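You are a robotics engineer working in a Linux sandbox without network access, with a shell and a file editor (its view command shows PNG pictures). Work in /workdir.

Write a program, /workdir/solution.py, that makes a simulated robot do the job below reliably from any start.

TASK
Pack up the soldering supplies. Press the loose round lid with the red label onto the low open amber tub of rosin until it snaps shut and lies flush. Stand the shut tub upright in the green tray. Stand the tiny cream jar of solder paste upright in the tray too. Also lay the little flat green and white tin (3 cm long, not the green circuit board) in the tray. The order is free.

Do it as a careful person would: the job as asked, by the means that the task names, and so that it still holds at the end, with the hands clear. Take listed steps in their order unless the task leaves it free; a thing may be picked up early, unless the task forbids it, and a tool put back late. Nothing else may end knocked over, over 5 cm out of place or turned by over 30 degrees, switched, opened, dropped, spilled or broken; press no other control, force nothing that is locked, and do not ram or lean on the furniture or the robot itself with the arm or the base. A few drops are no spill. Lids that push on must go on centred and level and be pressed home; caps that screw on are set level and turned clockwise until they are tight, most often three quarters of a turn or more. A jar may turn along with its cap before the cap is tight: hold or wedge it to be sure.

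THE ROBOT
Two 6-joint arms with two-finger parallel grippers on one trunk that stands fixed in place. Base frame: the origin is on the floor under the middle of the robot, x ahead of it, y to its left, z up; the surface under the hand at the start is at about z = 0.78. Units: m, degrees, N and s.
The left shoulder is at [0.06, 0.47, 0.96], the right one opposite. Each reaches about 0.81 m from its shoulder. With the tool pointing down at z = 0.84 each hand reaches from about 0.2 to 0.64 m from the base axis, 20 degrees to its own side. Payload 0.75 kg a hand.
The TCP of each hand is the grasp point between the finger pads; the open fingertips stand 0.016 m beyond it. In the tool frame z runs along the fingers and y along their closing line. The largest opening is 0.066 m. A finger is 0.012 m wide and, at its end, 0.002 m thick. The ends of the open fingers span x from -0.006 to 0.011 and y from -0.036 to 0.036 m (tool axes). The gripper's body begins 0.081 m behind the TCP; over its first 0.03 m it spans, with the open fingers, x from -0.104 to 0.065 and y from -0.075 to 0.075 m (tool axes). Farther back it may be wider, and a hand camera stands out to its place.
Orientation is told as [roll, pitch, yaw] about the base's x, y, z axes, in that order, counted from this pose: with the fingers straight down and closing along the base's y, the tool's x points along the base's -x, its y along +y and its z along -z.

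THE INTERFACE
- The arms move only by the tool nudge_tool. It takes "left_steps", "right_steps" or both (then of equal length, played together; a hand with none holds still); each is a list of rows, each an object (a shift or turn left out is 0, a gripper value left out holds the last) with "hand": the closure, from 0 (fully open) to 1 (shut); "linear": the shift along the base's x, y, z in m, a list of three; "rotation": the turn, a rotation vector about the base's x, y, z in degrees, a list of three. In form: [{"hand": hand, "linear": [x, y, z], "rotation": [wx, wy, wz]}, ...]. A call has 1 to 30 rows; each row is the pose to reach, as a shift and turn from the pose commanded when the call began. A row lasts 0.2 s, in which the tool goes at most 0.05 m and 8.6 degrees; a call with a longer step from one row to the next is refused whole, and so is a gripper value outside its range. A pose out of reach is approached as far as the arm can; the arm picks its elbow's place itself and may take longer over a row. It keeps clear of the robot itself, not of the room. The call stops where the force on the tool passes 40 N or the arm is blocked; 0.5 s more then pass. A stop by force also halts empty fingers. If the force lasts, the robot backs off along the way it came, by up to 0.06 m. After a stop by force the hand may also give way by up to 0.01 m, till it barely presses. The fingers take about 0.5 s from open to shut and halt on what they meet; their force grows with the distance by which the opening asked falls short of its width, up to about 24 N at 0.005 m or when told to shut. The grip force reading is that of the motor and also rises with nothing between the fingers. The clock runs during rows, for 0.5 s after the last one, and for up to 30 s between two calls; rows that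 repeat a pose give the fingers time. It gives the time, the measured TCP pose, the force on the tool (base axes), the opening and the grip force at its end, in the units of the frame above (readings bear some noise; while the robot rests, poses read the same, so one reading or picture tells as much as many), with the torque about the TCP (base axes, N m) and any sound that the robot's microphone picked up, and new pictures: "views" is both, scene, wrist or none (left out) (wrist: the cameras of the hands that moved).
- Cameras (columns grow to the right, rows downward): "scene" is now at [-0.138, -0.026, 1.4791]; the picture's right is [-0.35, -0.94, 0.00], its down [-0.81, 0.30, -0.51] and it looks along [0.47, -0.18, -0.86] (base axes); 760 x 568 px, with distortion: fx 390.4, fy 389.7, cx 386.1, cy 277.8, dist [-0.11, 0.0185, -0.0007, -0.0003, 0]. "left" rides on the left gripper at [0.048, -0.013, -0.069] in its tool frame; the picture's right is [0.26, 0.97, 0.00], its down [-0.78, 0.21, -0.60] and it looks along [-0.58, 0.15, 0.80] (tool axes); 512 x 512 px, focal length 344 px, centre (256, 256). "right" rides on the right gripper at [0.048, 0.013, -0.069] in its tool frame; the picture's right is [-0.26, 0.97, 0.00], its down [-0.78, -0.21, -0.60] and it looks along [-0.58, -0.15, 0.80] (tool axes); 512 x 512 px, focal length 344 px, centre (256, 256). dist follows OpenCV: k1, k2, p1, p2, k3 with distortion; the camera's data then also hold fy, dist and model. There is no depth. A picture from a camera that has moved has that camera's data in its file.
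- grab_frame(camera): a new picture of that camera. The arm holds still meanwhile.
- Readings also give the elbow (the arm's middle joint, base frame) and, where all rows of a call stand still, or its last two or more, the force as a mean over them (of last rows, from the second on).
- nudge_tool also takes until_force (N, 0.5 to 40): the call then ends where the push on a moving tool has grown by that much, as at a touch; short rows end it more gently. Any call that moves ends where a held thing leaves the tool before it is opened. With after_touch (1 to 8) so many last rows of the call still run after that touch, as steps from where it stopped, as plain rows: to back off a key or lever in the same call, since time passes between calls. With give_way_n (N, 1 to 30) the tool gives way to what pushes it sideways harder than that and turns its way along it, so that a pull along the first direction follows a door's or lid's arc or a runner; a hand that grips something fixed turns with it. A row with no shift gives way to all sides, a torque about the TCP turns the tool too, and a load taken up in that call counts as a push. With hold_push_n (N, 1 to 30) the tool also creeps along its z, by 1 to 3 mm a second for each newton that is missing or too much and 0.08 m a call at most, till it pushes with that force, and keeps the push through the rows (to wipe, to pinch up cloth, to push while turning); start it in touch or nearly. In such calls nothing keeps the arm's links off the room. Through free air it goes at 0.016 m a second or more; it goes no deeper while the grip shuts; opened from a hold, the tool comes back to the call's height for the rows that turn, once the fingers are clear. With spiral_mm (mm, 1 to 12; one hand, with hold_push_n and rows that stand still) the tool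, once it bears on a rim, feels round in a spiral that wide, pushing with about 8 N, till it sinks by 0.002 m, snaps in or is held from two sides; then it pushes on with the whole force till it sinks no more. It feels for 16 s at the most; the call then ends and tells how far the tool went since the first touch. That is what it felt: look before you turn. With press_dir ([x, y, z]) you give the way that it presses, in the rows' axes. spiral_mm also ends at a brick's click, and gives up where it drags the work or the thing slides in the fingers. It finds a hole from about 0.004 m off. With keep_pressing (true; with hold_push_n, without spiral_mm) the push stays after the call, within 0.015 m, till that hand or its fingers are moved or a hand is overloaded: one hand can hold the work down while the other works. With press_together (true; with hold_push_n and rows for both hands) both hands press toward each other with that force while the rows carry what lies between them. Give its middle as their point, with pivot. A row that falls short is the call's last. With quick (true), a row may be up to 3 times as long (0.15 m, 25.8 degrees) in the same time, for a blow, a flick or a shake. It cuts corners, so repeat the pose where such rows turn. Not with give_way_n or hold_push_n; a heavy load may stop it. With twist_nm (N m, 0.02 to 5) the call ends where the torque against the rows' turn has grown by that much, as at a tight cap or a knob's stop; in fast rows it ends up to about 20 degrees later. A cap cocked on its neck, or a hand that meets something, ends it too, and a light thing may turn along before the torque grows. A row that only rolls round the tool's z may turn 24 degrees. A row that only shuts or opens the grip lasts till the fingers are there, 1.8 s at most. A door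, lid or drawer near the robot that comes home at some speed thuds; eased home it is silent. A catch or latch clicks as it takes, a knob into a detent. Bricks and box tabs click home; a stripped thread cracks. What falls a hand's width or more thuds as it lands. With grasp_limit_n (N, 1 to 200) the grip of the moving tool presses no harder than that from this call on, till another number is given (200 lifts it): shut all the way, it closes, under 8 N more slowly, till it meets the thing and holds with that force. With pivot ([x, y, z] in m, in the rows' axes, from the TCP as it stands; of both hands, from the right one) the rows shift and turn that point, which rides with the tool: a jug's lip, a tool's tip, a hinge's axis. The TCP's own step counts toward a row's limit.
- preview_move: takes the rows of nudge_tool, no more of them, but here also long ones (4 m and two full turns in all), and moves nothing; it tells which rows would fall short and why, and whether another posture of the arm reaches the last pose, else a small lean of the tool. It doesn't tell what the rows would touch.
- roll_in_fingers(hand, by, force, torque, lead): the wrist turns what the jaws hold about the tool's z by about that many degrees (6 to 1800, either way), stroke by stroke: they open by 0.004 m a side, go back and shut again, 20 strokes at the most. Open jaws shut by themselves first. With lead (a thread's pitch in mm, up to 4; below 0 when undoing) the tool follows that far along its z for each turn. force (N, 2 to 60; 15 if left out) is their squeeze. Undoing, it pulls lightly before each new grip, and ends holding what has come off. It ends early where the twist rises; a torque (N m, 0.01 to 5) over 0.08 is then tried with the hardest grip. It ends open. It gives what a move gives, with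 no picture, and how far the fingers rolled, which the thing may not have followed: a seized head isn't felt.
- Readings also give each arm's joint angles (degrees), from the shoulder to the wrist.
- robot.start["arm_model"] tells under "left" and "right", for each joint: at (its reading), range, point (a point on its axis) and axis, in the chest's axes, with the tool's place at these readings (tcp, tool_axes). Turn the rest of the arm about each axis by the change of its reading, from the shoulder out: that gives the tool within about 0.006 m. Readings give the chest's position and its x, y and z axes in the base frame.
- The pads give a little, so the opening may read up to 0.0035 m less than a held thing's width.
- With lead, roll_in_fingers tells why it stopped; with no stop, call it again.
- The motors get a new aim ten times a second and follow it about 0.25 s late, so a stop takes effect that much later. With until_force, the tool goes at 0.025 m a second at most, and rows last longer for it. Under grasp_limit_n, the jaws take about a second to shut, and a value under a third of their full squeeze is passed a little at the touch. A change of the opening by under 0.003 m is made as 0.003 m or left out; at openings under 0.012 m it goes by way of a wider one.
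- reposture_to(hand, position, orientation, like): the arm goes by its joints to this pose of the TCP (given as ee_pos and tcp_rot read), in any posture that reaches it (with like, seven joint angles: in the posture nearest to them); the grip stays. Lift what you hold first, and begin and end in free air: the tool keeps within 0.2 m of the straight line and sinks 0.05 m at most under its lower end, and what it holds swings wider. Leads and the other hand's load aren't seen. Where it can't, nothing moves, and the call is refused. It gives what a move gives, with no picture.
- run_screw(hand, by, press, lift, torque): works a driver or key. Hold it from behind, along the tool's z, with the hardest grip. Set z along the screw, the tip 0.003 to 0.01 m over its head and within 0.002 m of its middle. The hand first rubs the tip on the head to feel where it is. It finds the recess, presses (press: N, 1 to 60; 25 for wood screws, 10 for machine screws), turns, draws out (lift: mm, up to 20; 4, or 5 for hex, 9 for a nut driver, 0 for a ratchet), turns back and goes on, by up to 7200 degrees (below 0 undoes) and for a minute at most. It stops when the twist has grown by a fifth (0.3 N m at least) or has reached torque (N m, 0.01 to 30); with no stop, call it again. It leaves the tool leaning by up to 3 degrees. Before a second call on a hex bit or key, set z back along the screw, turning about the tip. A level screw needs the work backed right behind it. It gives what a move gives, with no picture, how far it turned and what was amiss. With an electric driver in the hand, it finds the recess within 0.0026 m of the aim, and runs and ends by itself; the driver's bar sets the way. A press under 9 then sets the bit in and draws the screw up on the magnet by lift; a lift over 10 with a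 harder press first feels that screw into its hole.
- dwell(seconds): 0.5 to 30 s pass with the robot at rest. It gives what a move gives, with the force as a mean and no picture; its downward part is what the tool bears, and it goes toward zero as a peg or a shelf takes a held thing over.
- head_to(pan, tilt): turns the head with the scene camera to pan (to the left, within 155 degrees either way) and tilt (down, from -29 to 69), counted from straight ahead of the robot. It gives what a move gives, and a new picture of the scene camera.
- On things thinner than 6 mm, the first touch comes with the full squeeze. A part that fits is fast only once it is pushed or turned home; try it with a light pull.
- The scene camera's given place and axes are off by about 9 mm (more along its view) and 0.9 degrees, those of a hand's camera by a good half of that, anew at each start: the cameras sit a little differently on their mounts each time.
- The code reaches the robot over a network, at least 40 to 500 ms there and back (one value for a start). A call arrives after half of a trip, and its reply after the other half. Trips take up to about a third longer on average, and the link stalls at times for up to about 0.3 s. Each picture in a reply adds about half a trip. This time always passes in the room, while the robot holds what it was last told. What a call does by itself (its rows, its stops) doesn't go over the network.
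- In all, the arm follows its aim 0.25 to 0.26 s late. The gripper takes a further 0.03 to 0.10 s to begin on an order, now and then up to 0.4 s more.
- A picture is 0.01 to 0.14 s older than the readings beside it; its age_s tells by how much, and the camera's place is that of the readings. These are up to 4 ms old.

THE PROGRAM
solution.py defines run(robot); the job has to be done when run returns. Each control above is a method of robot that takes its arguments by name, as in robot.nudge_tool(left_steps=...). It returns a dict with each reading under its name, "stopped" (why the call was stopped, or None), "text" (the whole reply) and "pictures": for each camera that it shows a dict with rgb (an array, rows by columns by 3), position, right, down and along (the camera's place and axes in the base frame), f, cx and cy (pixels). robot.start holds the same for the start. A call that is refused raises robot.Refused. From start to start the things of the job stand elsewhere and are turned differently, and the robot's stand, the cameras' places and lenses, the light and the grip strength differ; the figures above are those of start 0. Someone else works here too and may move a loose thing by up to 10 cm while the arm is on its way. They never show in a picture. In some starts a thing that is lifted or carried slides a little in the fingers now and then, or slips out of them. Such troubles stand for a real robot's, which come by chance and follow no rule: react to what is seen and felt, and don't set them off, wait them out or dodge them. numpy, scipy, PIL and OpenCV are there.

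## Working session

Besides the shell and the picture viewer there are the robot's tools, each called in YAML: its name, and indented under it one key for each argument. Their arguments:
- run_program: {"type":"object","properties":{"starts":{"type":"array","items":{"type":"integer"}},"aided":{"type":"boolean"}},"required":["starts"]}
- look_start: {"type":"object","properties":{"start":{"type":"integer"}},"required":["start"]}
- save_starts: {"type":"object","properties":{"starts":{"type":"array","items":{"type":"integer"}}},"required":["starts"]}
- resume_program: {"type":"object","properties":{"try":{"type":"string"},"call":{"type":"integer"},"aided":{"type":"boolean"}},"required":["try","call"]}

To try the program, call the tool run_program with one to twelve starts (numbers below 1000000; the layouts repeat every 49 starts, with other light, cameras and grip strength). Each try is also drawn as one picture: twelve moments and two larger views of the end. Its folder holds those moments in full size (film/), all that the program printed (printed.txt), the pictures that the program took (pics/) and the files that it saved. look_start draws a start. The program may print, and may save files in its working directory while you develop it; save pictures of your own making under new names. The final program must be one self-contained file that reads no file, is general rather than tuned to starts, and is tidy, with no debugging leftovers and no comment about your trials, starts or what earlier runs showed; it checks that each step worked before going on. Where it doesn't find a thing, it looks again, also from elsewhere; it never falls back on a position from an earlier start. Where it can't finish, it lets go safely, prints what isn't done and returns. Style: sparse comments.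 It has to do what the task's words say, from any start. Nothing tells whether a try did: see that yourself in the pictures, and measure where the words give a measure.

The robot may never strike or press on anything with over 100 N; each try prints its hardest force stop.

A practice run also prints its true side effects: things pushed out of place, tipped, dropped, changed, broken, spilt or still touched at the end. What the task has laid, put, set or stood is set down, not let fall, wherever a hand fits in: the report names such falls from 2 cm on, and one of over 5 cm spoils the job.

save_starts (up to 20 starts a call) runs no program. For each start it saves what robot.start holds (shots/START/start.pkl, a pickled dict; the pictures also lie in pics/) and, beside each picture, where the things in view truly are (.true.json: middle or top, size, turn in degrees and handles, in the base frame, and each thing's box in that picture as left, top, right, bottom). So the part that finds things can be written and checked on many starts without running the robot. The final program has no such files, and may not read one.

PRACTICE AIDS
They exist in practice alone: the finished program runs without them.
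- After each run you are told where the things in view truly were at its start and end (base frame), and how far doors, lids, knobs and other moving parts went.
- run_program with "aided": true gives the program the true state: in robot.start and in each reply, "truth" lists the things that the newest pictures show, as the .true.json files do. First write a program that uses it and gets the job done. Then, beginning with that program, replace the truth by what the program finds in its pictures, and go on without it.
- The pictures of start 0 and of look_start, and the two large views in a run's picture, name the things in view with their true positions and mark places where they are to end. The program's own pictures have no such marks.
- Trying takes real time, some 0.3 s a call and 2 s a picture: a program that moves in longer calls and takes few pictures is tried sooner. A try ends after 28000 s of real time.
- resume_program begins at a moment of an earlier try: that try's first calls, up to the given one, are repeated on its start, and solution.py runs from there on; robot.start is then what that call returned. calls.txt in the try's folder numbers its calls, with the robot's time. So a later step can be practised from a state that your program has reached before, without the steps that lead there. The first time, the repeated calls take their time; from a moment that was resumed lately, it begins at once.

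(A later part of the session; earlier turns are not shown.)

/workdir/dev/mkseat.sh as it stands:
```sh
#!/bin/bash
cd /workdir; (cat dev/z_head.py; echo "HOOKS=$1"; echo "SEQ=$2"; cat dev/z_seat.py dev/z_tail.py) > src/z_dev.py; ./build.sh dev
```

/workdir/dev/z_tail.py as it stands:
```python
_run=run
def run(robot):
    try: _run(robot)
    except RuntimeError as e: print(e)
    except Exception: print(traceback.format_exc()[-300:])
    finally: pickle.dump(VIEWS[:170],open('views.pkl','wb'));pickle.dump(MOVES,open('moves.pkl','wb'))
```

```bash
cd /workdir && for d in runs/026*; do echo $d; grep -E "SEAT|!!|TROUBLE" $d/trace.txt | cut -c1-150 | sed 's/^ *\[[0-9]*\] SEAT *//' | paste -sd' \n' ; done
```

```text
runs/026_start11
[[-1.1, 0.3, 0.6], [1.1, 0.5, 3.9], [2.5, -0.8, 6.9]] D true a  1.3 s  0.5 z806 t5 tub159/254 | est a  7.0 s -2.4 u  1.0 t5.4
[[0.2, 0.6, -0.6], [-0.5, -0.2, 0.7], [1.5, 0.4, 1.6]] D true a  0.0 s  0.0 z801 t0 tub166/254 | est a  5.3 s -0.6 u -3.5 t0.4
[[-0.6, 0.6, -0.8], [1.0, -1.0, 1.5], [0.2, 0.6, 1.7]] D true a  0.0 s  0.0 z801 t0 tub148/255 | est a  5.1 s  0.2 u -3.5 t0.1
[[0.1, -0.4, 0.1], [-0.6, -0.8, 0.2], [0.8, -0.2, 1.7]] D true a  0.0 s  0.0 z801 t0 tub153/256 | est a  5.0 s -0.1 u -3.4 t0.4
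[[-1.0, -0.0, -0.6], [1.4, 0.4, 0.4], [0.0, -0.1, 1.2]] D true a  0.0 s  0.0 z801 t0 tub138/256 | est a  4.9 s  0.4 u -3.5 t0.1
[[-0.9, -0.1, 0.8], [1.8, -0.6, 1.7], [-0.6, -0.3, 1.5]] D true a  1.3 s  0.4 z801 t0 tub145/256 | est a  6.0 s  0.1 u -3.5 t0.1
[[-0.3, 0.2, -0.9], [1.0, 0.9, 1.9], [0.5, -0.2, 1.7]] D true a  0.0 s  0.0 z801 t0 tub153/256 | est a  5.3 s -0.6 u -3.3 t0.2
[[1.0, -0.1, -0.5], [0.6, 0.2, -0.4], [-0.0, -0.2, 1.8]] D true a  0.9 s -0.5 z801 t0 tub157/258 | est a  5.4 s -0.3 u -3.4 t0.3
[[-0.5, -0.1, -0.4], [-0.9, 0.1, -1.4], [0.5, -0.5, 1.8]] D true a  0.5 s  0.9 z801 t1 tub141/258 | est a  5.8 s  0.4 u -3.5 t0.2
[[0.1, -0.5, 0.7], [-0.1, 0.4, 3.2], [0.8, 0.5, 2.1]] D true a  2.2 s -0.0 z801 t0 tub144/260 | est a  5.5 s -0.4 u -3.2 t0.1
runs/026_start3
[92] hand_over(tub) TROUBLE the tub is not where it was [[1.3, -0.1, 0.8], [0.0, -0.9, 0.2], [0.2, -1.4, 0.9]]
D true a  0.0 s  0.0 z801 t0 tub136/263 | est a  4.2 s -0.1 u -5.2 t0.3 [[1.4, -0.4, 0.9], [-0.3, -1.9, 0.3], [0.0, 0.0, -0.4]]
D true a  0.9 s -0.5 z802 t1 tub143/261 | est a  5.0 s -1.0 u -4.9 t0.7 [[-0.3, 0.2, -0.1], [1.7, 0.1, 2.4], [0.9, -0.1, 2.7]]
D true a  0.0 s  0.0 z801 t0 tub150/260 | est a  4.7 s -0.0 u -5.3 t0.2 [[-1.3, -0.1, -0.3], [2.1, 0.5, 2.9], [1.7, 0.3, 4.7]]
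D true a  3.1 s -0.4 z804 t6 tub149/262 | est a  3.8 s -0.0 u -3.0 t6.7 [[-0.1, -0.2, -0.3], [-0.3, -0.7, 0.3], [0.2, 0.3, 0.2]]
D true a  0.0 s  0.0 z802 t1 tub135/261 | est a  4.3 s  0.4 u -5.2 t0.3 [[-0.5, -0.1, -0.0], [0.0, 0.2, 0.1], [0.8, 0.0, 0.5]]
D true a  0.9 s -0.4 z802 t0 tub137/263 | est a  4.7 s  0.5 u -4.8 t0.3 [[-1.3, 0.6, -0.8], [1.0, 1.4, 0.7], [-0.1, 0.0, 0.7]]
D true a  0.0 s  0.0 z801 t0 tub144/263 | est a  4.2 s  0.6 u -5.4 t0.3 [[0.1, -0.5, 0.3], [0.3, 0.9, 0.9], [0.1, 1.1, 1.0]]
D true a  0.0 s  0.0 z801 t1 tub149/264 | est a  3.7 s  0.2 u -5.2 t1.0 [[-0.2, 0.3, -0.2], [-0.9, -0.7, 0.2], [1.0, 0.1, -0.1]]
D true a  0.0 s  0.0 z801 t0 tub154/264 | est a  4.3 s -0.1 u -5.2 t0.3 [[-0.2, -0.2, -0.3], [1.2, -0.5, 0.0], [-0.4, -0.4, 0.3]]
D true a  1.3 s  0.4 z802 t1 tub136/265 | est a  5.2 s -0.1 u -5.0 t0.1
runs/026_start36
[[-1.8, -0.2, -0.2], [1.8, 0.6, 2.0], [0.3, 0.9, 2.5]] D true a  0.0 s  0.0 z801 t0 tub135/261 | est a  6.1 s -0.5 u -3.0 t0.4
[[-0.3, 0.1, -0.4], [1.4, 1.1, 1.7], [0.4, -0.2, 2.3]] D true a  0.0 s  0.0 z801 t1 tub141/262 | est a  5.4 s -0.0 u -2.8 t0.1
[[0.5, -0.0, -0.7], [1.1, -0.5, 2.6], [0.7, 1.3, 2.3]] D true a  0.9 s -0.4 z801 t0 tub145/263 | est a  5.4 s -0.8 u -2.8 t0.4
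[[-0.1, -0.4, 0.0], [-0.7, 0.2, -0.6], [0.6, -0.7, 2.2]] D true a  0.0 s  0.0 z801 t1 tub152/264 | est a  5.7 s  0.9 u -2.8 t0.5
[[-1.7, 0.4, 0.6], [2.7, -0.3, 4.0], [1.0, -0.2, 1.8]] D true a  1.3 s  0.5 z801 t1 tub133/265 | est a  4.7 s  0.2 u -2.8 t0.6
[[-0.2, -0.1, 0.0], [1.0, 0.8, 2.5], [0.5, 0.3, 2.0]] D true a  0.0 s  0.0 z801 t1 tub141/266 | est a  5.0 s -0.1 u -2.6 t0.6
[[0.9, 0.3, 0.1], [0.7, -0.6, 3.3], [0.7, 0.2, 1.9]] D true a  0.9 s -0.4 z801 t0 tub144/268 | est a  5.3 s  0.3 u -2.9 t0.2
 [226] !! stopped in row 10 (left hand): the held thing left the tool; the commanded pose is now the measured one None [304.2  -3.5 833. ] 0.0 [226] move([304.3  -3.8 834.1], R(h-64,t13), 0.008) TROUBLE the lid has left the fingers
runs/026_start5
[[0.0, 0.0, 0.5], [0.5, -0.8, 3.4], [1.2, 0.9, 1.5]] D true a  0.0 s  0.0 z801 t0 tub143/265 | est a  5.6 s  0.0 u -3.4 t0.1
[[-0.7, 0.5, 0.6], [1.2, 0.6, 2.5], [0.5, -0.4, 1.7]] D true a  0.0 s  0.0 z801 t0 tub151/264 | est a  4.1 s -0.2 u -3.1 t0.3
[[-0.4, -0.5, -0.9], [1.3, -0.1, 3.4], [0.6, 0.2, 2.0]] D true a  0.0 s  0.0 z801 t0 tub159/264 | est a  4.8 s  0.5 u -3.2 t0.1
[[-1.4, 0.0, -0.1], [2.7, -0.9, 3.9], [-0.1, -0.8, 2.6]] D true a  1.3 s  0.4 z806 t11 tub164/265 | est a  8.0 s -0.4 u  1.0 t10.8
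[[-0.2, 0.3, 0.7], [1.4, -1.6, 5.4], [2.6, -0.4, 5.4]] D true a  3.1 s -0.5 z808 t4 tub168/267 | est a  6.7 s -0.1 u  3.6 t4.0
```

```bash
cd /workdir && dev/mkseat.sh "{'F':[[-6,3.5,12],[-2.5,2.5,12],[2,2,12],[3,-1.5,10],[4.5,-5.5,0]]}" "[('F',2)]*10"
```

```text
(no output)
```

run_program:
  starts: [3,11,5,36]
  aided: true

```text
start 3: the program ran to its end; ended at 307 s after 137 calls; force stops 0; side effects: none; picture: runs/027_start3/film.png
truly, at the start (base frame, m): rosin tub middle [0.41, 0.045, 0.791], turned -66.0 degrees; solder wick tin middle [0.424, -0.023, 0.783], turned 164.0 degrees; finished tray top [0.44, -0.136, 0.784], turned -88.0 degrees; solder paste jar middle [0.3, 0.01, 0.795], turned -90.0 degrees; tray for finished repairs middle [0.44, -0.136, 0.793], turned -88.0 degrees; lid middle [0.3, 0.01, 0.807], turned -90.0 degrees; lid middle [0.33, 0.15, 0.784], turned -90.0 degrees; speaker board middle [0.525, 0.0, 0.781], turned -90.0 degrees; soldering iron middle [0.565, 0.126, 0.811], turned 0.0 degrees; iron rest middle [0.565, 0.135, 0.8], turned -90.0 degrees; yellow cloth middle [0.711, -0.234, 0.783], its own corners [[0.63, -0.162, 0.787], [0.64, -0.309, 0.783], [0.787, -0.304, 0.784], [0.774, -0.161, 0.783]], 100% lying open; spare battery middle [0.722, -0.075, 0.782], turned 94.0 degrees
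truly, at the end (base frame, m): rosin tub middle [0.293, 0.002, 0.791], turned -78.0 degrees; solder wick tin middle [0.424, -0.023, 0.783], turned 164.0 degrees; finished tray top [0.44, -0.136, 0.784], turned -88.0 degrees; solder paste jar middle [0.378, -0.138, 0.799], turned -135.0 degrees; iron cord middle [0.552, 0.398, 0.786]; lid middle [0.378, -0.138, 0.811], turned -135.0 degrees; station heat knob middle [0.649, 0.414, 0.807], turned to -120.0 degrees (shut -120.0, open 120.0); tray for finished repairs middle [0.44, -0.136, 0.793], turned -88.0 degrees; plastic card middle [0.666, 0.456, 0.78], turned -178.0 degrees; soldering iron middle [0.565, 0.126, 0.811], turned 0.0 degrees; soldering station middle [0.688, 0.394, 0.805], turned -148.0 degrees; iron rest middle [0.565, 0.135, 0.8], turned -90.0 degrees
truly, parts that move: station heat knob turns from -120 (shut) to 120 (open) degrees: -120 at the start, -120 to -120 on the way, -120 at the end
Giving up: the lid has left the fingers.
Not done: the tub is not shut.
Not done: the tin is not in the tray.
Not done: the shut tub is not in the tray.

start 11: the program ran to its end; ended at 516 s after 255 calls; force stops 0; side effects: flux tub/cap is still touched; picture: runs/027_start11/film.png
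truly, at the start (base frame, m): rosin tub middle [0.413, 0.049, 0.791], turned 12.0 degrees; solder wick tin middle [0.338, -0.04, 0.783], turned -9.0 degrees; finished tray top [0.382, -0.289, 0.784], turned 32.0 degrees; solder paste jar middle [0.3, -0.09, 0.795], turned -90.0 degrees; lid middle [0.33, 0.05, 0.784], turned -90.0 degrees; lid middle [0.3, -0.09, 0.807], turned -90.0 degrees; tray for finished repairs middle [0.382, -0.289, 0.793], turned 32.0 degrees; soldering iron middle [0.565, 0.026, 0.811], turned 0.0 degrees; speaker board middle [0.525, -0.1, 0.781], turned -90.0 degrees; iron rest middle [0.565, 0.035, 0.8], turned -90.0 degrees; brass wool middle [0.675, 0.0, 0.794]; brass wool pot middle [0.675, 0.0, 0.795], turned -90.0 degrees; yellow cloth middle [0.711, -0.334, 0.783], its own corners [[0.63, -0.262, 0.787], [0.64, -0.409, 0.783], [0.787, -0.404, 0.784], [0.774, -0.261, 0.783]], 100% lying open; iron cord middle [0.552, 0.298, 0.786]; screw dish middle [0.695, 0.1, 0.787], turned -90.0 degrees; spare battery middle [0.722, -0.175, 0.782], turned 94.0 degrees
truly, at the end (base frame, m): rosin tub middle [0.301, -0.008, 0.791], turned 16.0 degrees; solder wick tin middle [0.37, -0.276, 0.787], turned -130.0 degrees; finished tray top [0.378, -0.293, 0.784], turned 32.0 degrees; solder paste jar middle [0.347, -0.237, 0.799], turned -44.0 degrees; lid middle [0.302, -0.009, 0.848], turned -98.0 degrees; lid middle [0.347, -0.237, 0.811], turned -44.0 degrees; speaker board middle [0.525, -0.1, 0.781], turned -90.0 degrees; tray for finished repairs middle [0.378, -0.293, 0.793], turned 32.0 degrees; soldering iron middle [0.565, 0.026, 0.811], turned 0.0 degrees; brass wool middle [0.675, 0.0, 0.794]; brass wool pot middle [0.675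, 0.0, 0.795], turned -90.0 degrees; iron cord middle [0.552, 0.298, 0.786]; screw dish middle [0.695, 0.1, 0.787], turned -90.0 degrees; new speaker middle [0.725, -0.115, 0.782], turned -90.0 degrees; yellow cloth middle [0.711, -0.334, 0.783], its own corners [[0.63, -0.262, 0.787], [0.64, -0.409, 0.783], [0.787, -0.404, 0.784], [0.774, -0.261, 0.783]], 100% lying open
truly, parts that move: station heat knob turns from -120 (shut) to 120 (open) degrees: -120 at the start, -120 to -120 on the way, -120 at the end; station power switch turns from -10 (shut) to 10 (open) degrees: -10 at the start, -10 to -10 on the way, -10 at the end
end

start 5: the program ran to its end; ended at 410 s after 217 calls; force stops 0; side effects: none; picture: runs/027_start5/film.png
truly, at the start (base frame, m): rosin tub middle [0.461, 0.109, 0.791], turned -26.0 degrees; solder wick tin middle [0.475, 0.013, 0.783], turned -116.0 degrees; finished tray top [0.352, -0.144, 0.784], turned 55.0 degrees; solder paste jar middle [0.3, 0.01, 0.795], turned -90.0 degrees; lid middle [0.33, 0.15, 0.784], turned -90.0 degrees; tray for finished repairs middle [0.352, -0.144, 0.793], turned 55.0 degrees; lid middle [0.3, 0.01, 0.807], turned -90.0 degrees; soldering iron middle [0.565, 0.126, 0.811], turned 0.0 degrees; iron rest middle [0.565, 0.135, 0.8], turned -90.0 degrees; speaker board middle [0.525, 0.0, 0.781], turned -90.0 degrees; brass wool middle [0.675, 0.1, 0.794]; iron cord middle [0.552, 0.398, 0.786]; brass wool pot middle [0.675, 0.1, 0.795], turned -90.0 degrees; screw dish middle [0.695, 0.2, 0.787], turned -90.0 degrees
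truly, at the end (base frame, m): rosin tub middle [0.319, -0.026, 0.791], turned -29.0 degrees; solder wick tin middle [0.475, 0.013, 0.783], turned -116.0 degrees; finished tray top [0.353, -0.145, 0.784], turned 55.0 degrees; solder paste jar middle [0.313, -0.114, 0.799], turned -104.0 degrees; iron cord middle [0.552, 0.398, 0.786]; tray for finished repairs middle [0.353, -0.145, 0.793], turned 55.0 degrees; lid middle [0.313, -0.114, 0.811], turned -104.0 degrees; station heat knob middle [0.649, 0.414, 0.807], turned to -120.0 degrees (shut -120.0, open 120.0); SIM adapter middle [0.632, 0.423, 0.781], turned 4.0 degrees; plastic card middle [0.665, 0.457, 0.78], turned -178.0 degrees; soldering iron middle [0.565, 0.126, 0.811], turned 0.0 degrees; soldering station middle [0.688, 0.394, 0.805], turned -148.0 degrees; lid middle [0.297, 0.052, 0.784], turned -145.0 degrees; sticker film middle [0.678, 0.504, 0.781], turned -166.0 degrees; iron rest middle [0.565, 0.135, 0.8], turned -90.0 degrees
truly, parts that move: station heat knob turns from -120 (shut) to 120 (open) degrees: -120 at the start, -120 to -120 on the way, -120 at the end; top drawer slides from 0 (shut) to 273 (open) mm: 0 at the start, 0 to 0 on the way, 0 at the end
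Giving up: a pose is out of reach.
Not done: the tub is not shut.
Not done: the tin is not in the tray.
Not done: the shut tub is not in the tray.

start 36: the program ran to its end; ended at 458 s after 268 calls; force stops 0; side effects: flux tub/cap is still touched; picture: runs/027_start36/film.png
truly, at the start (base frame, m): rosin tub middle [0.478, 0.098, 0.791], turned 62.0 degrees; solder wick tin middle [0.368, -0.018, 0.783], turned -88.0 degrees; finished tray top [0.407, -0.196, 0.784], turned 126.0 degrees; solder paste jar middle [0.3, -0.04, 0.795], turned -90.0 degrees; lid middle [0.33, 0.1, 0.784], turned -90.0 degrees; lid middle [0.3, -0.04, 0.807], turned -90.0 degrees; tray for finished repairs middle [0.407, -0.196, 0.793], turned 126.0 degrees; soldering iron middle [0.565, 0.076, 0.811], turned 0.0 degrees; speaker board middle [0.525, -0.05, 0.781], turned -90.0 degrees; iron rest middle [0.565, 0.085, 0.8], turned -90.0 degrees; brass wool middle [0.675, 0.05, 0.794]; brass wool pot middle [0.675, 0.05, 0.795], turned -90.0 degrees; iron cord middle [0.552, 0.348, 0.786]; screw dish middle [0.695, 0.15, 0.787], turned -90.0 degrees; yellow cloth middle [0.711, -0.284, 0.783], its own corners [[0.63, -0.212, 0.787], [0.64, -0.359, 0.783], [0.787, -0.354, 0.784], [0.774, -0.211, 0.783]], 100% lying open; spare battery middle [0.722, -0.125, 0.782], turned 94.0 degrees
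truly, at the end (base frame, m): rosin tub middle [0.31, -0.005, 0.791], turned 64.0 degrees; solder wick tin middle [0.395, -0.205, 0.787], turned -148.0 degrees; finished tray top [0.407, -0.196, 0.784], turned 126.0 degrees; solder paste jar middle [0.357, -0.233, 0.799], turned -105.0 degrees; lid middle [0.309, -0.005, 0.845], turned -98.0 degrees; tray for finished repairs middle [0.407, -0.196, 0.793], turned 126.0 degrees; speaker board middle [0.525, -0.05, 0.781], turned -90.0 degrees; lid middle [0.357, -0.233, 0.811], turned -105.0 degrees; brass wool middle [0.675, 0.05, 0.794]; brass wool pot middle [0.675, 0.05, 0.795], turned -90.0 degrees; screw dish middle [0.695, 0.15, 0.787], turned -90.0 degrees; new speaker middle [0.725, -0.065, 0.782], turned -90.0 degrees; spare battery middle [0.722, -0.125, 0.782], turned 94.0 degrees; iron cord middle [0.552, 0.348, 0.786]
truly, parts that move: station heat knob turns from -120 (shut) to 120 (open) degrees: -120 at the start, -120 to -120 on the way, -120 at the end; station power switch turns from -10 (shut) to 10 (open) degrees: -10 at the start, -10 to -10 on the way, -10 at the end
end
```

```bash
cd /workdir && for d in runs/027*; do echo $d; grep -E "SEAT" $d/trace.txt | cut -c1-150 | sed 's/^ *\[[0-9]*\] SEAT *//' | paste -sd' \n' ; grep -E "!!|TROUBLE" $d/trace.txt | cut -c1-150; done
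```

```text
runs/027_start11
[[-0.8, -0.6, -0.3], [1.4, 1.1, 4.2], [0.8, 0.5, 3.6], [1.1, -0.1, 3.2]] F true a  0.0 s  0.0 z801 t1 tub106/281 | est a  5.3 s  0.3 u -3.7 t1.3
[[-1.1, 0.5, -0.6], [-0.2, -1.0, 0.2], [0.1, 0.0, 1.2], [1.1, 1.9, 1.8]] F true a  1.0 s -0.3 z801 t0 tub87/283 | est a  5.0 s  1.5 u -3.4 t0.2
[[0.6, 0.2, 0.4], [0.3, 0.3, 1.0], [-0.9, -0.1, -0.3], [0.8, -0.2, 1.8]] F true a  0.0 s  0.0 z801 t0 tub94/283 | est a  4.7 s  0.9 u -3.2 t0.2
[[1.1, 0.2, 0.6], [0.2, -0.1, 0.6], [-2.4, -1.3, -0.6], [0.4, 0.1, 1.9]] F true a  1.0 s -0.3 z801 t0 tub99/284 | est a  5.5 s -0.3 u -3.6 t0.3
[[-1.1, 0.0, 0.5], [1.3, 0.7, 3.4], [-0.4, 0.3, -0.4], [0.9, 0.2, 2.1]] F true a  0.0 s  0.0 z801 t0 tub106/285 | est a  4.9 s  0.4 u -3.4 t0.1
[[-0.9, 0.0, 0.8], [0.7, 0.9, 0.6], [0.8, 0.1, 0.6], [0.0, -0.5, 1.7]] F true a  0.0 s  0.0 z801 t0 tub92/285 | est a  6.4 s  0.1 u -3.3 t0.1
[[-0.5, 0.2, 0.0], [0.6, -0.2, 0.8], [0.6, 0.1, -0.2], [0.5, 0.2, 1.9]] F true a  0.0 s  0.0 z801 t0 tub99/285 | est a  6.1 s  0.4 u -3.1 t0.1
[[-1.3, -0.0, 0.5], [2.1, 1.3, 3.5], [-0.3, 1.1, 3.2], [2.1, 0.0, 2.0]] F true a  0.0 s  0.0 z801 t1 tub106/285 | est a  4.8 s -0.5 u -3.2 t0.7
[[-1.7, -0.1, -0.4], [2.3, 0.0, 2.1], [-0.9, 0.4, 0.3], [1.2, 0.4, 1.6]] F true a  1.0 s -0.3 z801 t0 tub84/287 | est a  6.0 s  0.9 u -3.1 t0.1
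[[-0.6, 0.3, 0.3], [1.7, 0.9, 4.4], [-0.1, -0.2, -0.7], [1.0, -0.1, 2.0]] F true a  1.0 s -0.3 z801 t0 tub90/288 | est a  5.4 s  0.1 u -3.3 t0.2
runs/027_start3

[90] hand_over(tub) TROUBLE the tub is not where it was
 [132] !! stopped in row 1 (left hand): the held thing left the tool; the commanded pose is now the measured one None [ 292.2    4.3  821.4] 0.0
[132] settle([ 292.4    4.4  822.4], R(h-64,t12), (0.002,0.0006,0.001)) TROUBLE the lid has left the fingers
runs/027_start36
[[0.1, -0.0, -0.6], [0.0, -0.8, 1.8], [-0.2, 0.4, 0.3], [1.3, -0.9, 2.6]] F true a  0.9 s -0.5 z801 t1 tub142/267 | est a  5.2 s  0.2 u -2.8 t0.1
[[-1.2, -0.2, -2.7], [0.9, 0.5, 1.8], [-0.5, -0.1, 0.0], [0.8, -0.4, 2.3]] F true a  0.9 s -0.5 z801 t0 tub147/268 | est a  5.2 s  0.0 u -2.6 t0.1
[[0.4, -0.3, 0.9], [-0.2, 1.7, 2.4], [1.5, -1.5, 1.5], [1.1, 0.2, 2.3]] F true a  0.5 s  0.9 z801 t0 tub152/269 | est a  5.1 s -0.4 u -2.7 t0.3
[[0.7, -0.5, 0.3], [0.2, -0.2, 0.7], [1.1, -0.0, -0.2], [0.4, 0.1, 2.3]] F true a  0.0 s  0.0 z801 t1 tub158/271 | est a  4.7 s  0.2 u -2.8 t0.3
[[-1.3, 0.5, -0.9], [0.4, 0.7, 1.5], [0.2, 0.2, 0.5], [1.7, -0.3, 2.4]] F true a  0.5 s  0.9 z801 t1 tub142/270 | est a  5.1 s -0.2 u -2.9 t0.3
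[[0.6, 0.1, 0.9], [0.3, -0.2, 0.4], [0.4, 0.0, 0.3], [0.1, -0.9, 2.4]] F true a  0.9 s -0.5 z801 t1 tub150/270 | est a  5.1 s -0.2 u -2.9 t0.2
[[-1.5, -0.1, 1.0], [2.1, -0.4, 3.4], [-0.4, 0.3, 0.0], [1.2, 0.9, 2.3]] F true a  0.0 s  0.0 z801 t0 tub157/270 | est a  5.5 s -1.0 u -2.6 t0.5
[[-0.6, -0.2, 0.4], [0.9, 1.1, 1.3], [0.6, 0.2, 0.7], [1.0, -0.3, 2.5]] F true a  0.0 s  0.0 z801 t0 tub162/271 | est a  5.0 s -0.3 u -2.9 t0.1
[[-1.9, -0.3, 0.4], [2.0, -0.5, 3.6], [0.6, 1.0, 1.7], [1.4, -0.3, 1.8]] F true a  0.9 s -0.5 z801 t1 tub144/271 | est a  5.5 s -0.3 u -3.0 t0.4
[[-1.0, 0.4, 0.7], [1.6, 0.4, 2.1], [-0.8, -0.2, 0.1], [1.4, -1.1, 1.8]] F true a  1.4 s  0.4 z801 t0 tub150/270 | est a  4.8 s -1.0 u -2.8 t0.2
runs/027_start5
[[0.4, -0.2, -0.2], [0.3, -0.9, 1.2], [0.5, 0.6, -0.0], [-0.3, 0.3, 2.1]] F true a  0.0 s  0.0 z801 t0 tub141/265 | est a  5.8 s -0.5 u -3.3 t0.4
[[-0.0, 0.6, 0.8], [-0.5, 0.3, 1.0], [-0.3, 0.2, -0.8], [0.8, -0.1, 1.9]] F true a  0.0 s  0.0 z801 t0 tub151/264 | est a  5.6 s  0.2 u -3.1 t0.1
[[-0.7, 0.0, -0.5], [0.8, -0.3, 1.0], [-0.9, 0.0, 0.6], [0.5, 0.4, 1.8]] F true a  1.3 s  0.4 z801 t1 tub158/265 | est a  5.3 s  1.4 u -3.4 t0.6
[[-0.0, -0.4, 0.3], [0.1, -0.4, 1.6], [-1.0, 0.5, 1.1], [1.5, -0.6, 2.6]] F true a  0.9 s -0.5 z806 t11 tub165/266 | est a  7.9 s -0.6 u  1.2 t11.2
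[[0.0, -0.6, 0.6], [1.4, -1.2, 5.1], [-1.1, -0.4, 0.3], [1.7, 0.2, 3.3]] F true a  0.9 s -0.5 z806 t12 tub175/266 | est a  9.0 s  0.3 u  1.7 t11.3
```

```bash
cd /workdir && grep -n "t11" runs/027_start5/trace.txt | cut -c1-120; grep -B12 -m1 "t11.2" runs/027_start5/trace.txt | cut -c1-170; sed -n '186,194p' runs/027_start5/calls.txt | cut -c1-400; ls runs/027_start5
```

```text
183:[169] SEAT F true a  0.9 s -0.5 z806 t11 tub165/266 | est a  7.9 s -0.6 u  1.2 t11.2
195:[186] SEAT F true a  0.9 s -0.5 z806 t12 tub175/266 | est a  9.0 s  0.3 u  1.7 t11.3
[156] SEAT F true a  1.3 s  0.4 z801 t1 tub158/265 | est a  5.3 s  1.4 u -3.4 t0.6
[156] ferry(left, [299.2 -35.2 818.3], R(h-63,t0))
 [157] move([313.6 -16.6 835.3], R(h-62,t1), 0.005) None n=1  err [ 0.7 -0.9 -7.1] F [ 0.  0. -8.]
 [158] settle([313.6 -16.6 835.3], R(h-62,t1), 0.003) True n=1  err [-0.4 -1.  -1.3] F [ 14. -25.  -3.]
 [159] move([299.2 -35.2 835.3], R(h-63,t0), 0.012) None n=1  err [-0.3 -0.8  3.8] F [-11.  24.  -0.]
 [160] settle([299.2 -35.2 835.3], R(h-63,t0), 0.003) True n=1  err [-0.7 -0.1 -0.1] F [-12.  24.  -1.]
[161] load [ 3.5 -0.  16.7] lean 1.1 <lid [297.5 -31.3 818.7] yaw -13 lean 1.4>
[162] move([310.4  -8.3 829.2], R(h-63,t13), 0.008) None n=1  err [-0.2  0.9 -1.3] F [ 10. -19.  -5.]
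[163] move([310.4  -8.3 822.2], R(h-63,t13), 0.003) None n=1  err [ 0.6  0.8  0.5] F [ 2. -3.  5.]
[164] settle([310.4  -8.3 822.2], R(h-63,t13), (0.002,0.0006,0.001)) True n=1  err [-0.  -0.4  0.3] F [ 0.  1.  1.]
[168] SEAT       [[-0.0, -0.4, 0.3], [0.1, -0.4, 1.6], [-1.0, 0.5, 1.1], [1.5, -0.6, 2.6]]
[169] load [  2.3   0.1  16.4] lean 9.4 <lid [316.4 -21.2 802.9] yaw -12 lean 11.2>
[169] SEAT F true a  0.9 s -0.5 z806 t11 tub165/266 | est a  7.9 s -0.6 u  1.2 t11.2
186 356.1 s nudge_tool
187 358.2 s nudge_tool
188 359.1 s nudge_tool
189 361.2 s nudge_tool
190 362.1 s nudge_tool
191 364.4 s nudge_tool
192 366.1 s nudge_tool
193 367.2 s nudge_tool
194 368.1 s nudge_tool
calls.txt
film
film.png
moves.pkl
pics
printed.txt
solution.py
trace.txt
views.pkl
```

```bash
cd /workdir && ls runs/027_start3/film runs/026_start36/film; sed -n '128,140p' runs/027_start3/calls.txt; grep -n -B8 -A3 "left the tool" runs/027_start3/trace.txt | cut -c1-170
```

```text
runs/026_start36/film:
00_0s.png
01_18s.png
02_48s.png
03_70s.png
04_98s.png
05_132s.png
06_156s.png
07_200s.png
08_238s.png
09_281s.png
10_348s.png
11_404s.png

runs/027_start3/film:
00_0s.png
01_17s.png
02_43s.png
03_54s.png
04_82s.png
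05_106s.png
06_136s.png
07_164s.png
08_198s.png
09_222s.png
10_268s.png
11_307s.png
128 291.2 s nudge_tool
129 292.2 s nudge_tool
130 293.0 s nudge_tool
131 293.8 s nudge_tool
132 294.9 s nudge_tool
133 297.3 s nudge_tool
134 298.7 s nudge_tool
135 299.9 s nudge_tool
136 305.8 s nudge_tool
137 306.7 s nudge_tool
178-[121] ferry(left, [286.2 -25.2 818.1], R(h-64,t0))
179- [122] move([ 333.9  144.6  830.2], R(h-50,t0), 0.005) None n=1  err [ 3.  -1.2  2.1] F [ -2.   1. -10.]
180- [123] settle([ 333.9  144.6  830.2], R(h-50,t0), 0.003) True n=1  err [-0.8  0.2 -1. ] F [ 10. -11.  -3.]
181- [124] move([286.2 -25.2 830.2], R(h-64,t0), 0.012) None n=1  err [ 2.5  0.9  2.8] F [-10.  22.   0.]
182- [124] settle([286.2 -25.2 830.2], R(h-64,t0), 0.003) True n=0  err [ 2.5  0.9  2.8] F [-10.  22.   0.]
183-[125] load [ 2.7 -0.  17.5] lean 0.6 <lid [286.7 -25.3 815.2] yaw -13 lean 0.3>
184-[126] move([ 292.4    4.4  829.4], R(h-64,t12), 0.008) None n=1  err [-1.5 -1.3 -0.7] F [  8. -18.  -5.]
185-[127] move([ 292.4    4.4  822.4], R(h-64,t12), 0.003) None n=1  err [-2.3  1.2 -1.2] F [-1.  1.  5.]
186: [132] !! stopped in row 1 (left hand): the held thing left the tool; the commanded pose is now the measured one None [ 292.2    4.3  821.4] 0.0
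187-[132] settle([ 292.4    4.4  822.4], R(h-64,t12), (0.002,0.0006,0.001)) TROUBLE the lid has left the fingers
188-[132] free_hand(left)
189- [133] move([ 292.2    4.3  859.8], R(h-64,t13), 0.005) None n=1  err [ 2.7 -0.2 -0.8] F [ 1. -3. -8.]
```

View /workdir/runs/027_start3/film.png

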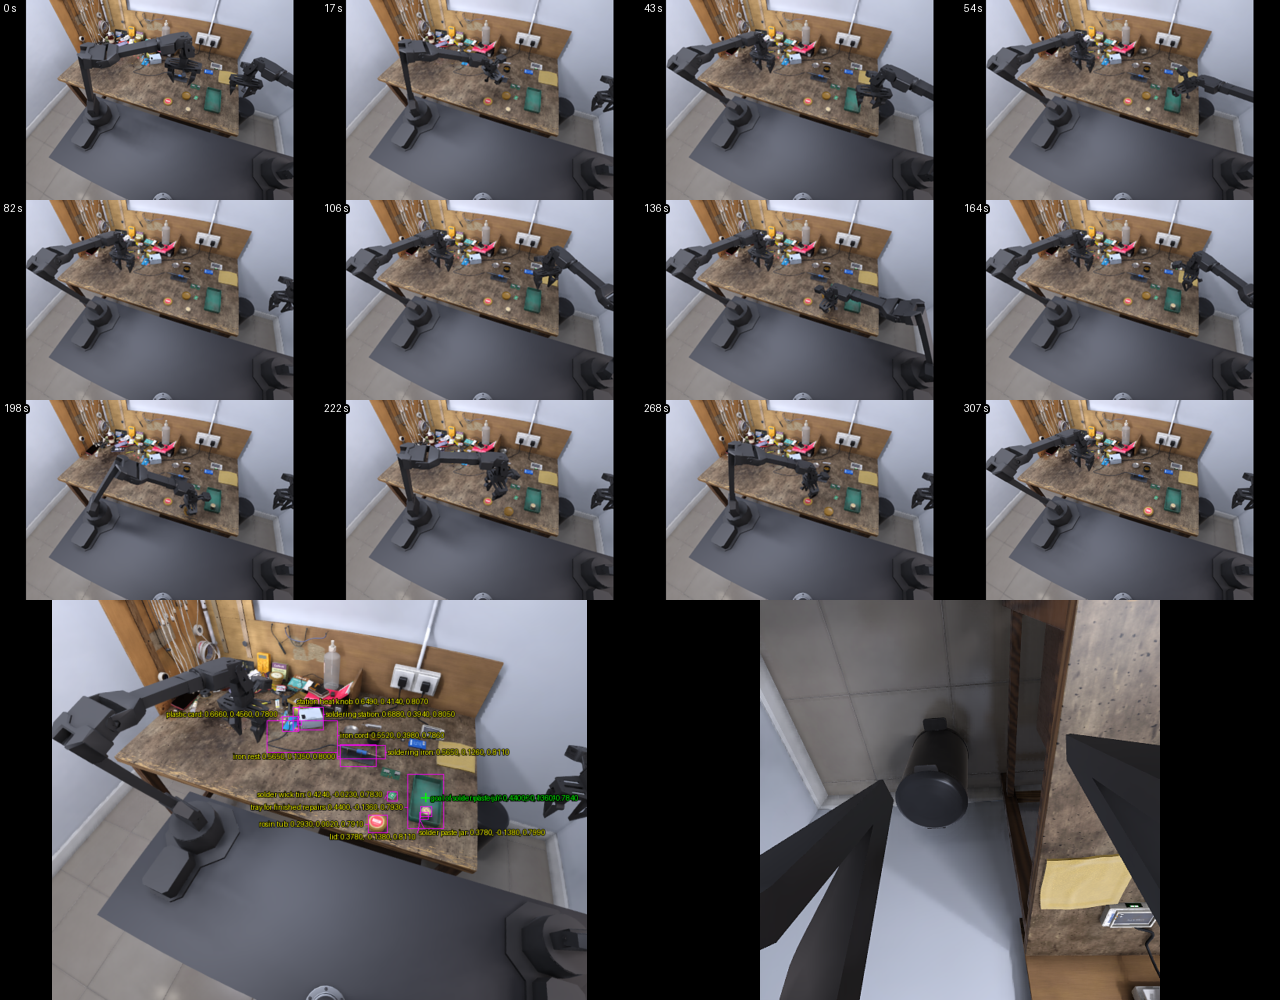

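```bash
cd /workdir && dev/mkseat.sh "{'G':[[-6,3.5,12],[-2.5,2.2,12],[2,1.8,12],[3,-1.2,6],[4.5,-5.5,0]]}" "[('G',2)]*10"
```

```text
(no output)
```

run_program:
  starts: [3,5,9,39]
  aided: true

```text
start 3: the program ran to its end; ended at 452 s after 238 calls; force stops 0; side effects: flux tub/cap is still touched; picture: runs/028_start3/film.png
truly, at the start (base frame, m): rosin tub middle [0.41, 0.045, 0.791], turned -66.0 degrees; solder wick tin middle [0.424, -0.023, 0.783], turned 164.0 degrees; finished tray top [0.44, -0.136, 0.784], turned -88.0 degrees; solder paste jar middle [0.3, 0.01, 0.795], turned -90.0 degrees; tray for finished repairs middle [0.44, -0.136, 0.793], turned -88.0 degrees; lid middle [0.3, 0.01, 0.807], turned -90.0 degrees; lid middle [0.33, 0.15, 0.784], turned -90.0 degrees; speaker board middle [0.525, 0.0, 0.781], turned -90.0 degrees; soldering iron middle [0.565, 0.126, 0.811], turned 0.0 degrees; iron rest middle [0.565, 0.135, 0.8], turned -90.0 degrees; yellow cloth middle [0.711, -0.234, 0.783], its own corners [[0.63, -0.162, 0.787], [0.64, -0.309, 0.783], [0.787, -0.304, 0.784], [0.774, -0.161, 0.783]], 100% lying open; spare battery middle [0.722, -0.075, 0.782], turned 94.0 degrees
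truly, at the end (base frame, m): rosin tub middle [0.297, -0.006, 0.791], turned -76.0 degrees; solder wick tin middle [0.424, -0.023, 0.783], turned 164.0 degrees; finished tray top [0.44, -0.136, 0.784], turned -88.0 degrees; solder paste jar middle [0.376, -0.138, 0.799], turned -135.0 degrees; lid middle [0.298, -0.008, 0.85], turned -97.0 degrees; lid middle [0.376, -0.138, 0.811], turned -135.0 degrees; tray for finished repairs middle [0.44, -0.136, 0.793], turned -88.0 degrees; brass wool middle [0.675, 0.1, 0.794]; brass wool pot middle [0.675, 0.1, 0.795], turned -90.0 degrees; new speaker middle [0.725, -0.015, 0.782], turned -90.0 degrees; spare battery middle [0.722, -0.075, 0.782], turned 94.0 degrees
truly, parts that move: station heat knob turns from -120 (shut) to 120 (open) degrees: -120 at the start, -120 to -120 on the way, -120 at the end
end

start 5: the program ran to its end; ended at 395 s after 202 calls; force stops 0; side effects: none; picture: runs/028_start5/film.png
truly, at the start (base frame, m): rosin tub middle [0.461, 0.109, 0.791], turned -26.0 degrees; solder wick tin middle [0.475, 0.013, 0.783], turned -116.0 degrees; finished tray top [0.352, -0.144, 0.784], turned 55.0 degrees; solder paste jar middle [0.3, 0.01, 0.795], turned -90.0 degrees; lid middle [0.33, 0.15, 0.784], turned -90.0 degrees; tray for finished repairs middle [0.352, -0.144, 0.793], turned 55.0 degrees; lid middle [0.3, 0.01, 0.807], turned -90.0 degrees; soldering iron middle [0.565, 0.126, 0.811], turned 0.0 degrees; iron rest middle [0.565, 0.135, 0.8], turned -90.0 degrees; speaker board middle [0.525, 0.0, 0.781], turned -90.0 degrees; brass wool middle [0.675, 0.1, 0.794]; iron cord middle [0.552, 0.398, 0.786]; brass wool pot middle [0.675, 0.1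, 0.795], turned -90.0 degrees; screw dish middle [0.695, 0.2, 0.787], turned -90.0 degrees
truly, at the end (base frame, m): rosin tub middle [0.317, -0.028, 0.791], turned -28.0 degrees; solder wick tin middle [0.475, 0.013, 0.783], turned -116.0 degrees; finished tray top [0.353, -0.15, 0.784], turned 55.0 degrees; solder paste jar middle [0.304, -0.115, 0.799], turned -164.0 degrees; iron cord middle [0.552, 0.398, 0.786]; tray for finished repairs middle [0.353, -0.15, 0.793], turned 55.0 degrees; lid middle [0.304, -0.115, 0.811], turned -164.0 degrees; station heat knob middle [0.649, 0.414, 0.807], turned to -120.0 degrees (shut -120.0, open 120.0); SIM adapter middle [0.632, 0.423, 0.781], turned 4.0 degrees; soldering iron middle [0.565, 0.126, 0.811], turned 0.0 degrees; plastic card middle [0.665, 0.457, 0.78], turned -178.0 degrees; soldering station middle [0.688, 0.394, 0.805], turned -148.0 degrees; lid middle [0.298, 0.052, 0.784], turned -144.0 degrees; iron rest middle [0.565, 0.135, 0.8], turned -90.0 degrees; sticker film middle [0.678, 0.504, 0.781], turned -166.0 degrees
truly, parts that move: station heat knob turns from -120 (shut) to 120 (open) degrees: -120 at the start, -120 to -120 on the way, -120 at the end; top drawer slides from 0 (shut) to 273 (open) mm: 0 at the start, 0 to 0 on the way, 0 at the end
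Giving up: a pose is out of reach.
Not done: the tub is not shut.
Not done: the tin is not in the tray.
Not done: the shut tub is not in the tray.

start 9: the program ran to its end; ended at 408 s after 232 calls; force stops 0; side effects: flux tub/cap is still touched; picture: runs/028_start9/film.png
truly, at the start (base frame, m): rosin tub middle [0.377, -0.031, 0.791], turned 11.0 degrees; solder wick tin middle [0.374, -0.098, 0.783], turned -32.0 degrees; finished tray top [0.414, -0.222, 0.784], turned -70.0 degrees; solder paste jar middle [0.25, -0.09, 0.795], turned -90.0 degrees; lid middle [0.28, 0.05, 0.784], turned -90.0 degrees; lid middle [0.25, -0.09, 0.807], turned -90.0 degrees; tray for finished repairs middle [0.414, -0.222, 0.793], turned -70.0 degrees; soldering iron middle [0.515, 0.026, 0.811], turned 0.0 degrees; iron rest middle [0.515, 0.035, 0.8], turned -90.0 degrees; speaker board middle [0.475, -0.1, 0.781], turned -90.0 degrees; brass wool middle [0.625, 0.0, 0.794]; brass wool pot middle [0.625, 0.0, 0.795], turned -90.0 degrees; yellow cloth middle [0.661, -0.334, 0.783], its own corners [[0.58, -0.262, 0.787], [0.59, -0.409, 0.783], [0.737, -0.404, 0.784], [0.724, -0.26, 0.783]], 100% lying open; iron cord middle [0.502, 0.298, 0.786]; screw dish middle [0.645, 0.1, 0.787], turned -90.0 degrees
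truly, at the end (base frame, m): rosin tub middle [0.288, -0.113, 0.791], turned 27.0 degrees; solder wick tin middle [0.374, -0.098, 0.783], turned -32.0 degrees; finished tray top [0.414, -0.222, 0.784], turned -70.0 degrees; solder paste jar middle [0.355, -0.245, 0.799], turned -120.0 degrees; lid middle [0.272, -0.03, 0.844], turned -96.0 degrees; speaker board middle [0.475, -0.1, 0.781], turned -90.0 degrees; lid middle [0.355, -0.245, 0.811], turned -120.0 degrees; tray for finished repairs middle [0.414, -0.222, 0.793], turned -70.0 degrees; brass wool middle [0.625, 0.0, 0.794]; brass wool pot middle [0.625, 0.0, 0.795], turned -90.0 degrees; screw dish middle [0.645, 0.1, 0.787], turned -90.0 degrees; iron cord middle [0.502, 0.298, 0.786]; yellow cloth middle [0.661, -0.334, 0.783], its own corners [[0.58, -0.262, 0.787], [0.59, -0.409, 0.783], [0.737, -0.404, 0.784], [0.724, -0.26, 0.783]], 100% lying open; new speaker middle [0.675, -0.115, 0.782], turned -90.0 degrees; spare battery middle [0.672, -0.175, 0.782], turned 94.0 degrees; solder dispenser middle [0.71, 0.035, 0.786], turned -82.0 degrees
truly, parts that move: station heat knob turns from -120 (shut) to 120 (open) degrees: -120 at the start, -120 to -120 on the way, -120 at the end; station power switch turns from -10 (shut) to 10 (open) degrees: -10 at the start, -10 to -10 on the way, -10 at the end
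end

start 39: the program ran to its end; ended at 506 s after 242 calls; force stops 0; side effects: flux tub/cap is still touched; picture: runs/028_start39/film.png
truly, at the start (base frame, m): rosin tub middle [0.429, 0.038, 0.791], turned 120.0 degrees; solder wick tin middle [0.488, -0.037, 0.783], turned 81.0 degrees; finished tray top [0.399, -0.194, 0.784], turned -130.0 degrees; solder paste jar middle [0.3, -0.04, 0.795], turned -90.0 degrees; lid middle [0.3, -0.04, 0.807], turned -90.0 degrees; tray for finished repairs middle [0.399, -0.194, 0.793], turned -130.0 degrees; lid middle [0.33, 0.1, 0.784], turned -90.0 degrees; speaker board middle [0.525, -0.05, 0.781], turned -90.0 degrees; soldering iron middle [0.565, 0.076, 0.811], turned 0.0 degrees; iron rest middle [0.565, 0.085, 0.8], turned -90.0 degrees; yellow cloth middle [0.711, -0.284, 0.783], its own corners [[0.63, -0.212, 0.787], [0.64, -0.359, 0.783], [0.787, -0.354, 0.784], [0.774, -0.211, 0.783]], 100% lying open; spare battery middle [0.722, -0.125, 0.782], turned 94.0 degrees
truly, at the end (base frame, m): rosin tub middle [0.304, -0.009, 0.791], turned 122.0 degrees; solder wick tin middle [0.488, -0.037, 0.783], turned 81.0 degrees; finished tray top [0.399, -0.194, 0.784], turned -130.0 degrees; solder paste jar middle [0.36, -0.161, 0.799], turned -105.0 degrees; lid middle [0.305, -0.01, 0.845], turned -98.0 degrees; lid middle [0.36, -0.161, 0.811], turned -105.0 degrees; tray for finished repairs middle [0.399, -0.194, 0.793], turned -130.0 degrees; speaker board middle [0.525, -0.05, 0.781], turned -90.0 degrees; brass wool middle [0.675, 0.05, 0.794]; brass wool pot middle [0.675, 0.05, 0.795], turned -90.0 degrees; screw dish middle [0.695, 0.15, 0.787], turned -90.0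 degrees; new speaker middle [0.725, -0.065, 0.782], turned -90.0 degrees; spare battery middle [0.722, -0.125, 0.782], turned 94.0 degrees; iron cord middle [0.552, 0.348, 0.786]
truly, parts that move: station heat knob turns from -120 (shut) to 120 (open) degrees: -120 at the start, -120 to -120 on the way, -120 at the end
end
```

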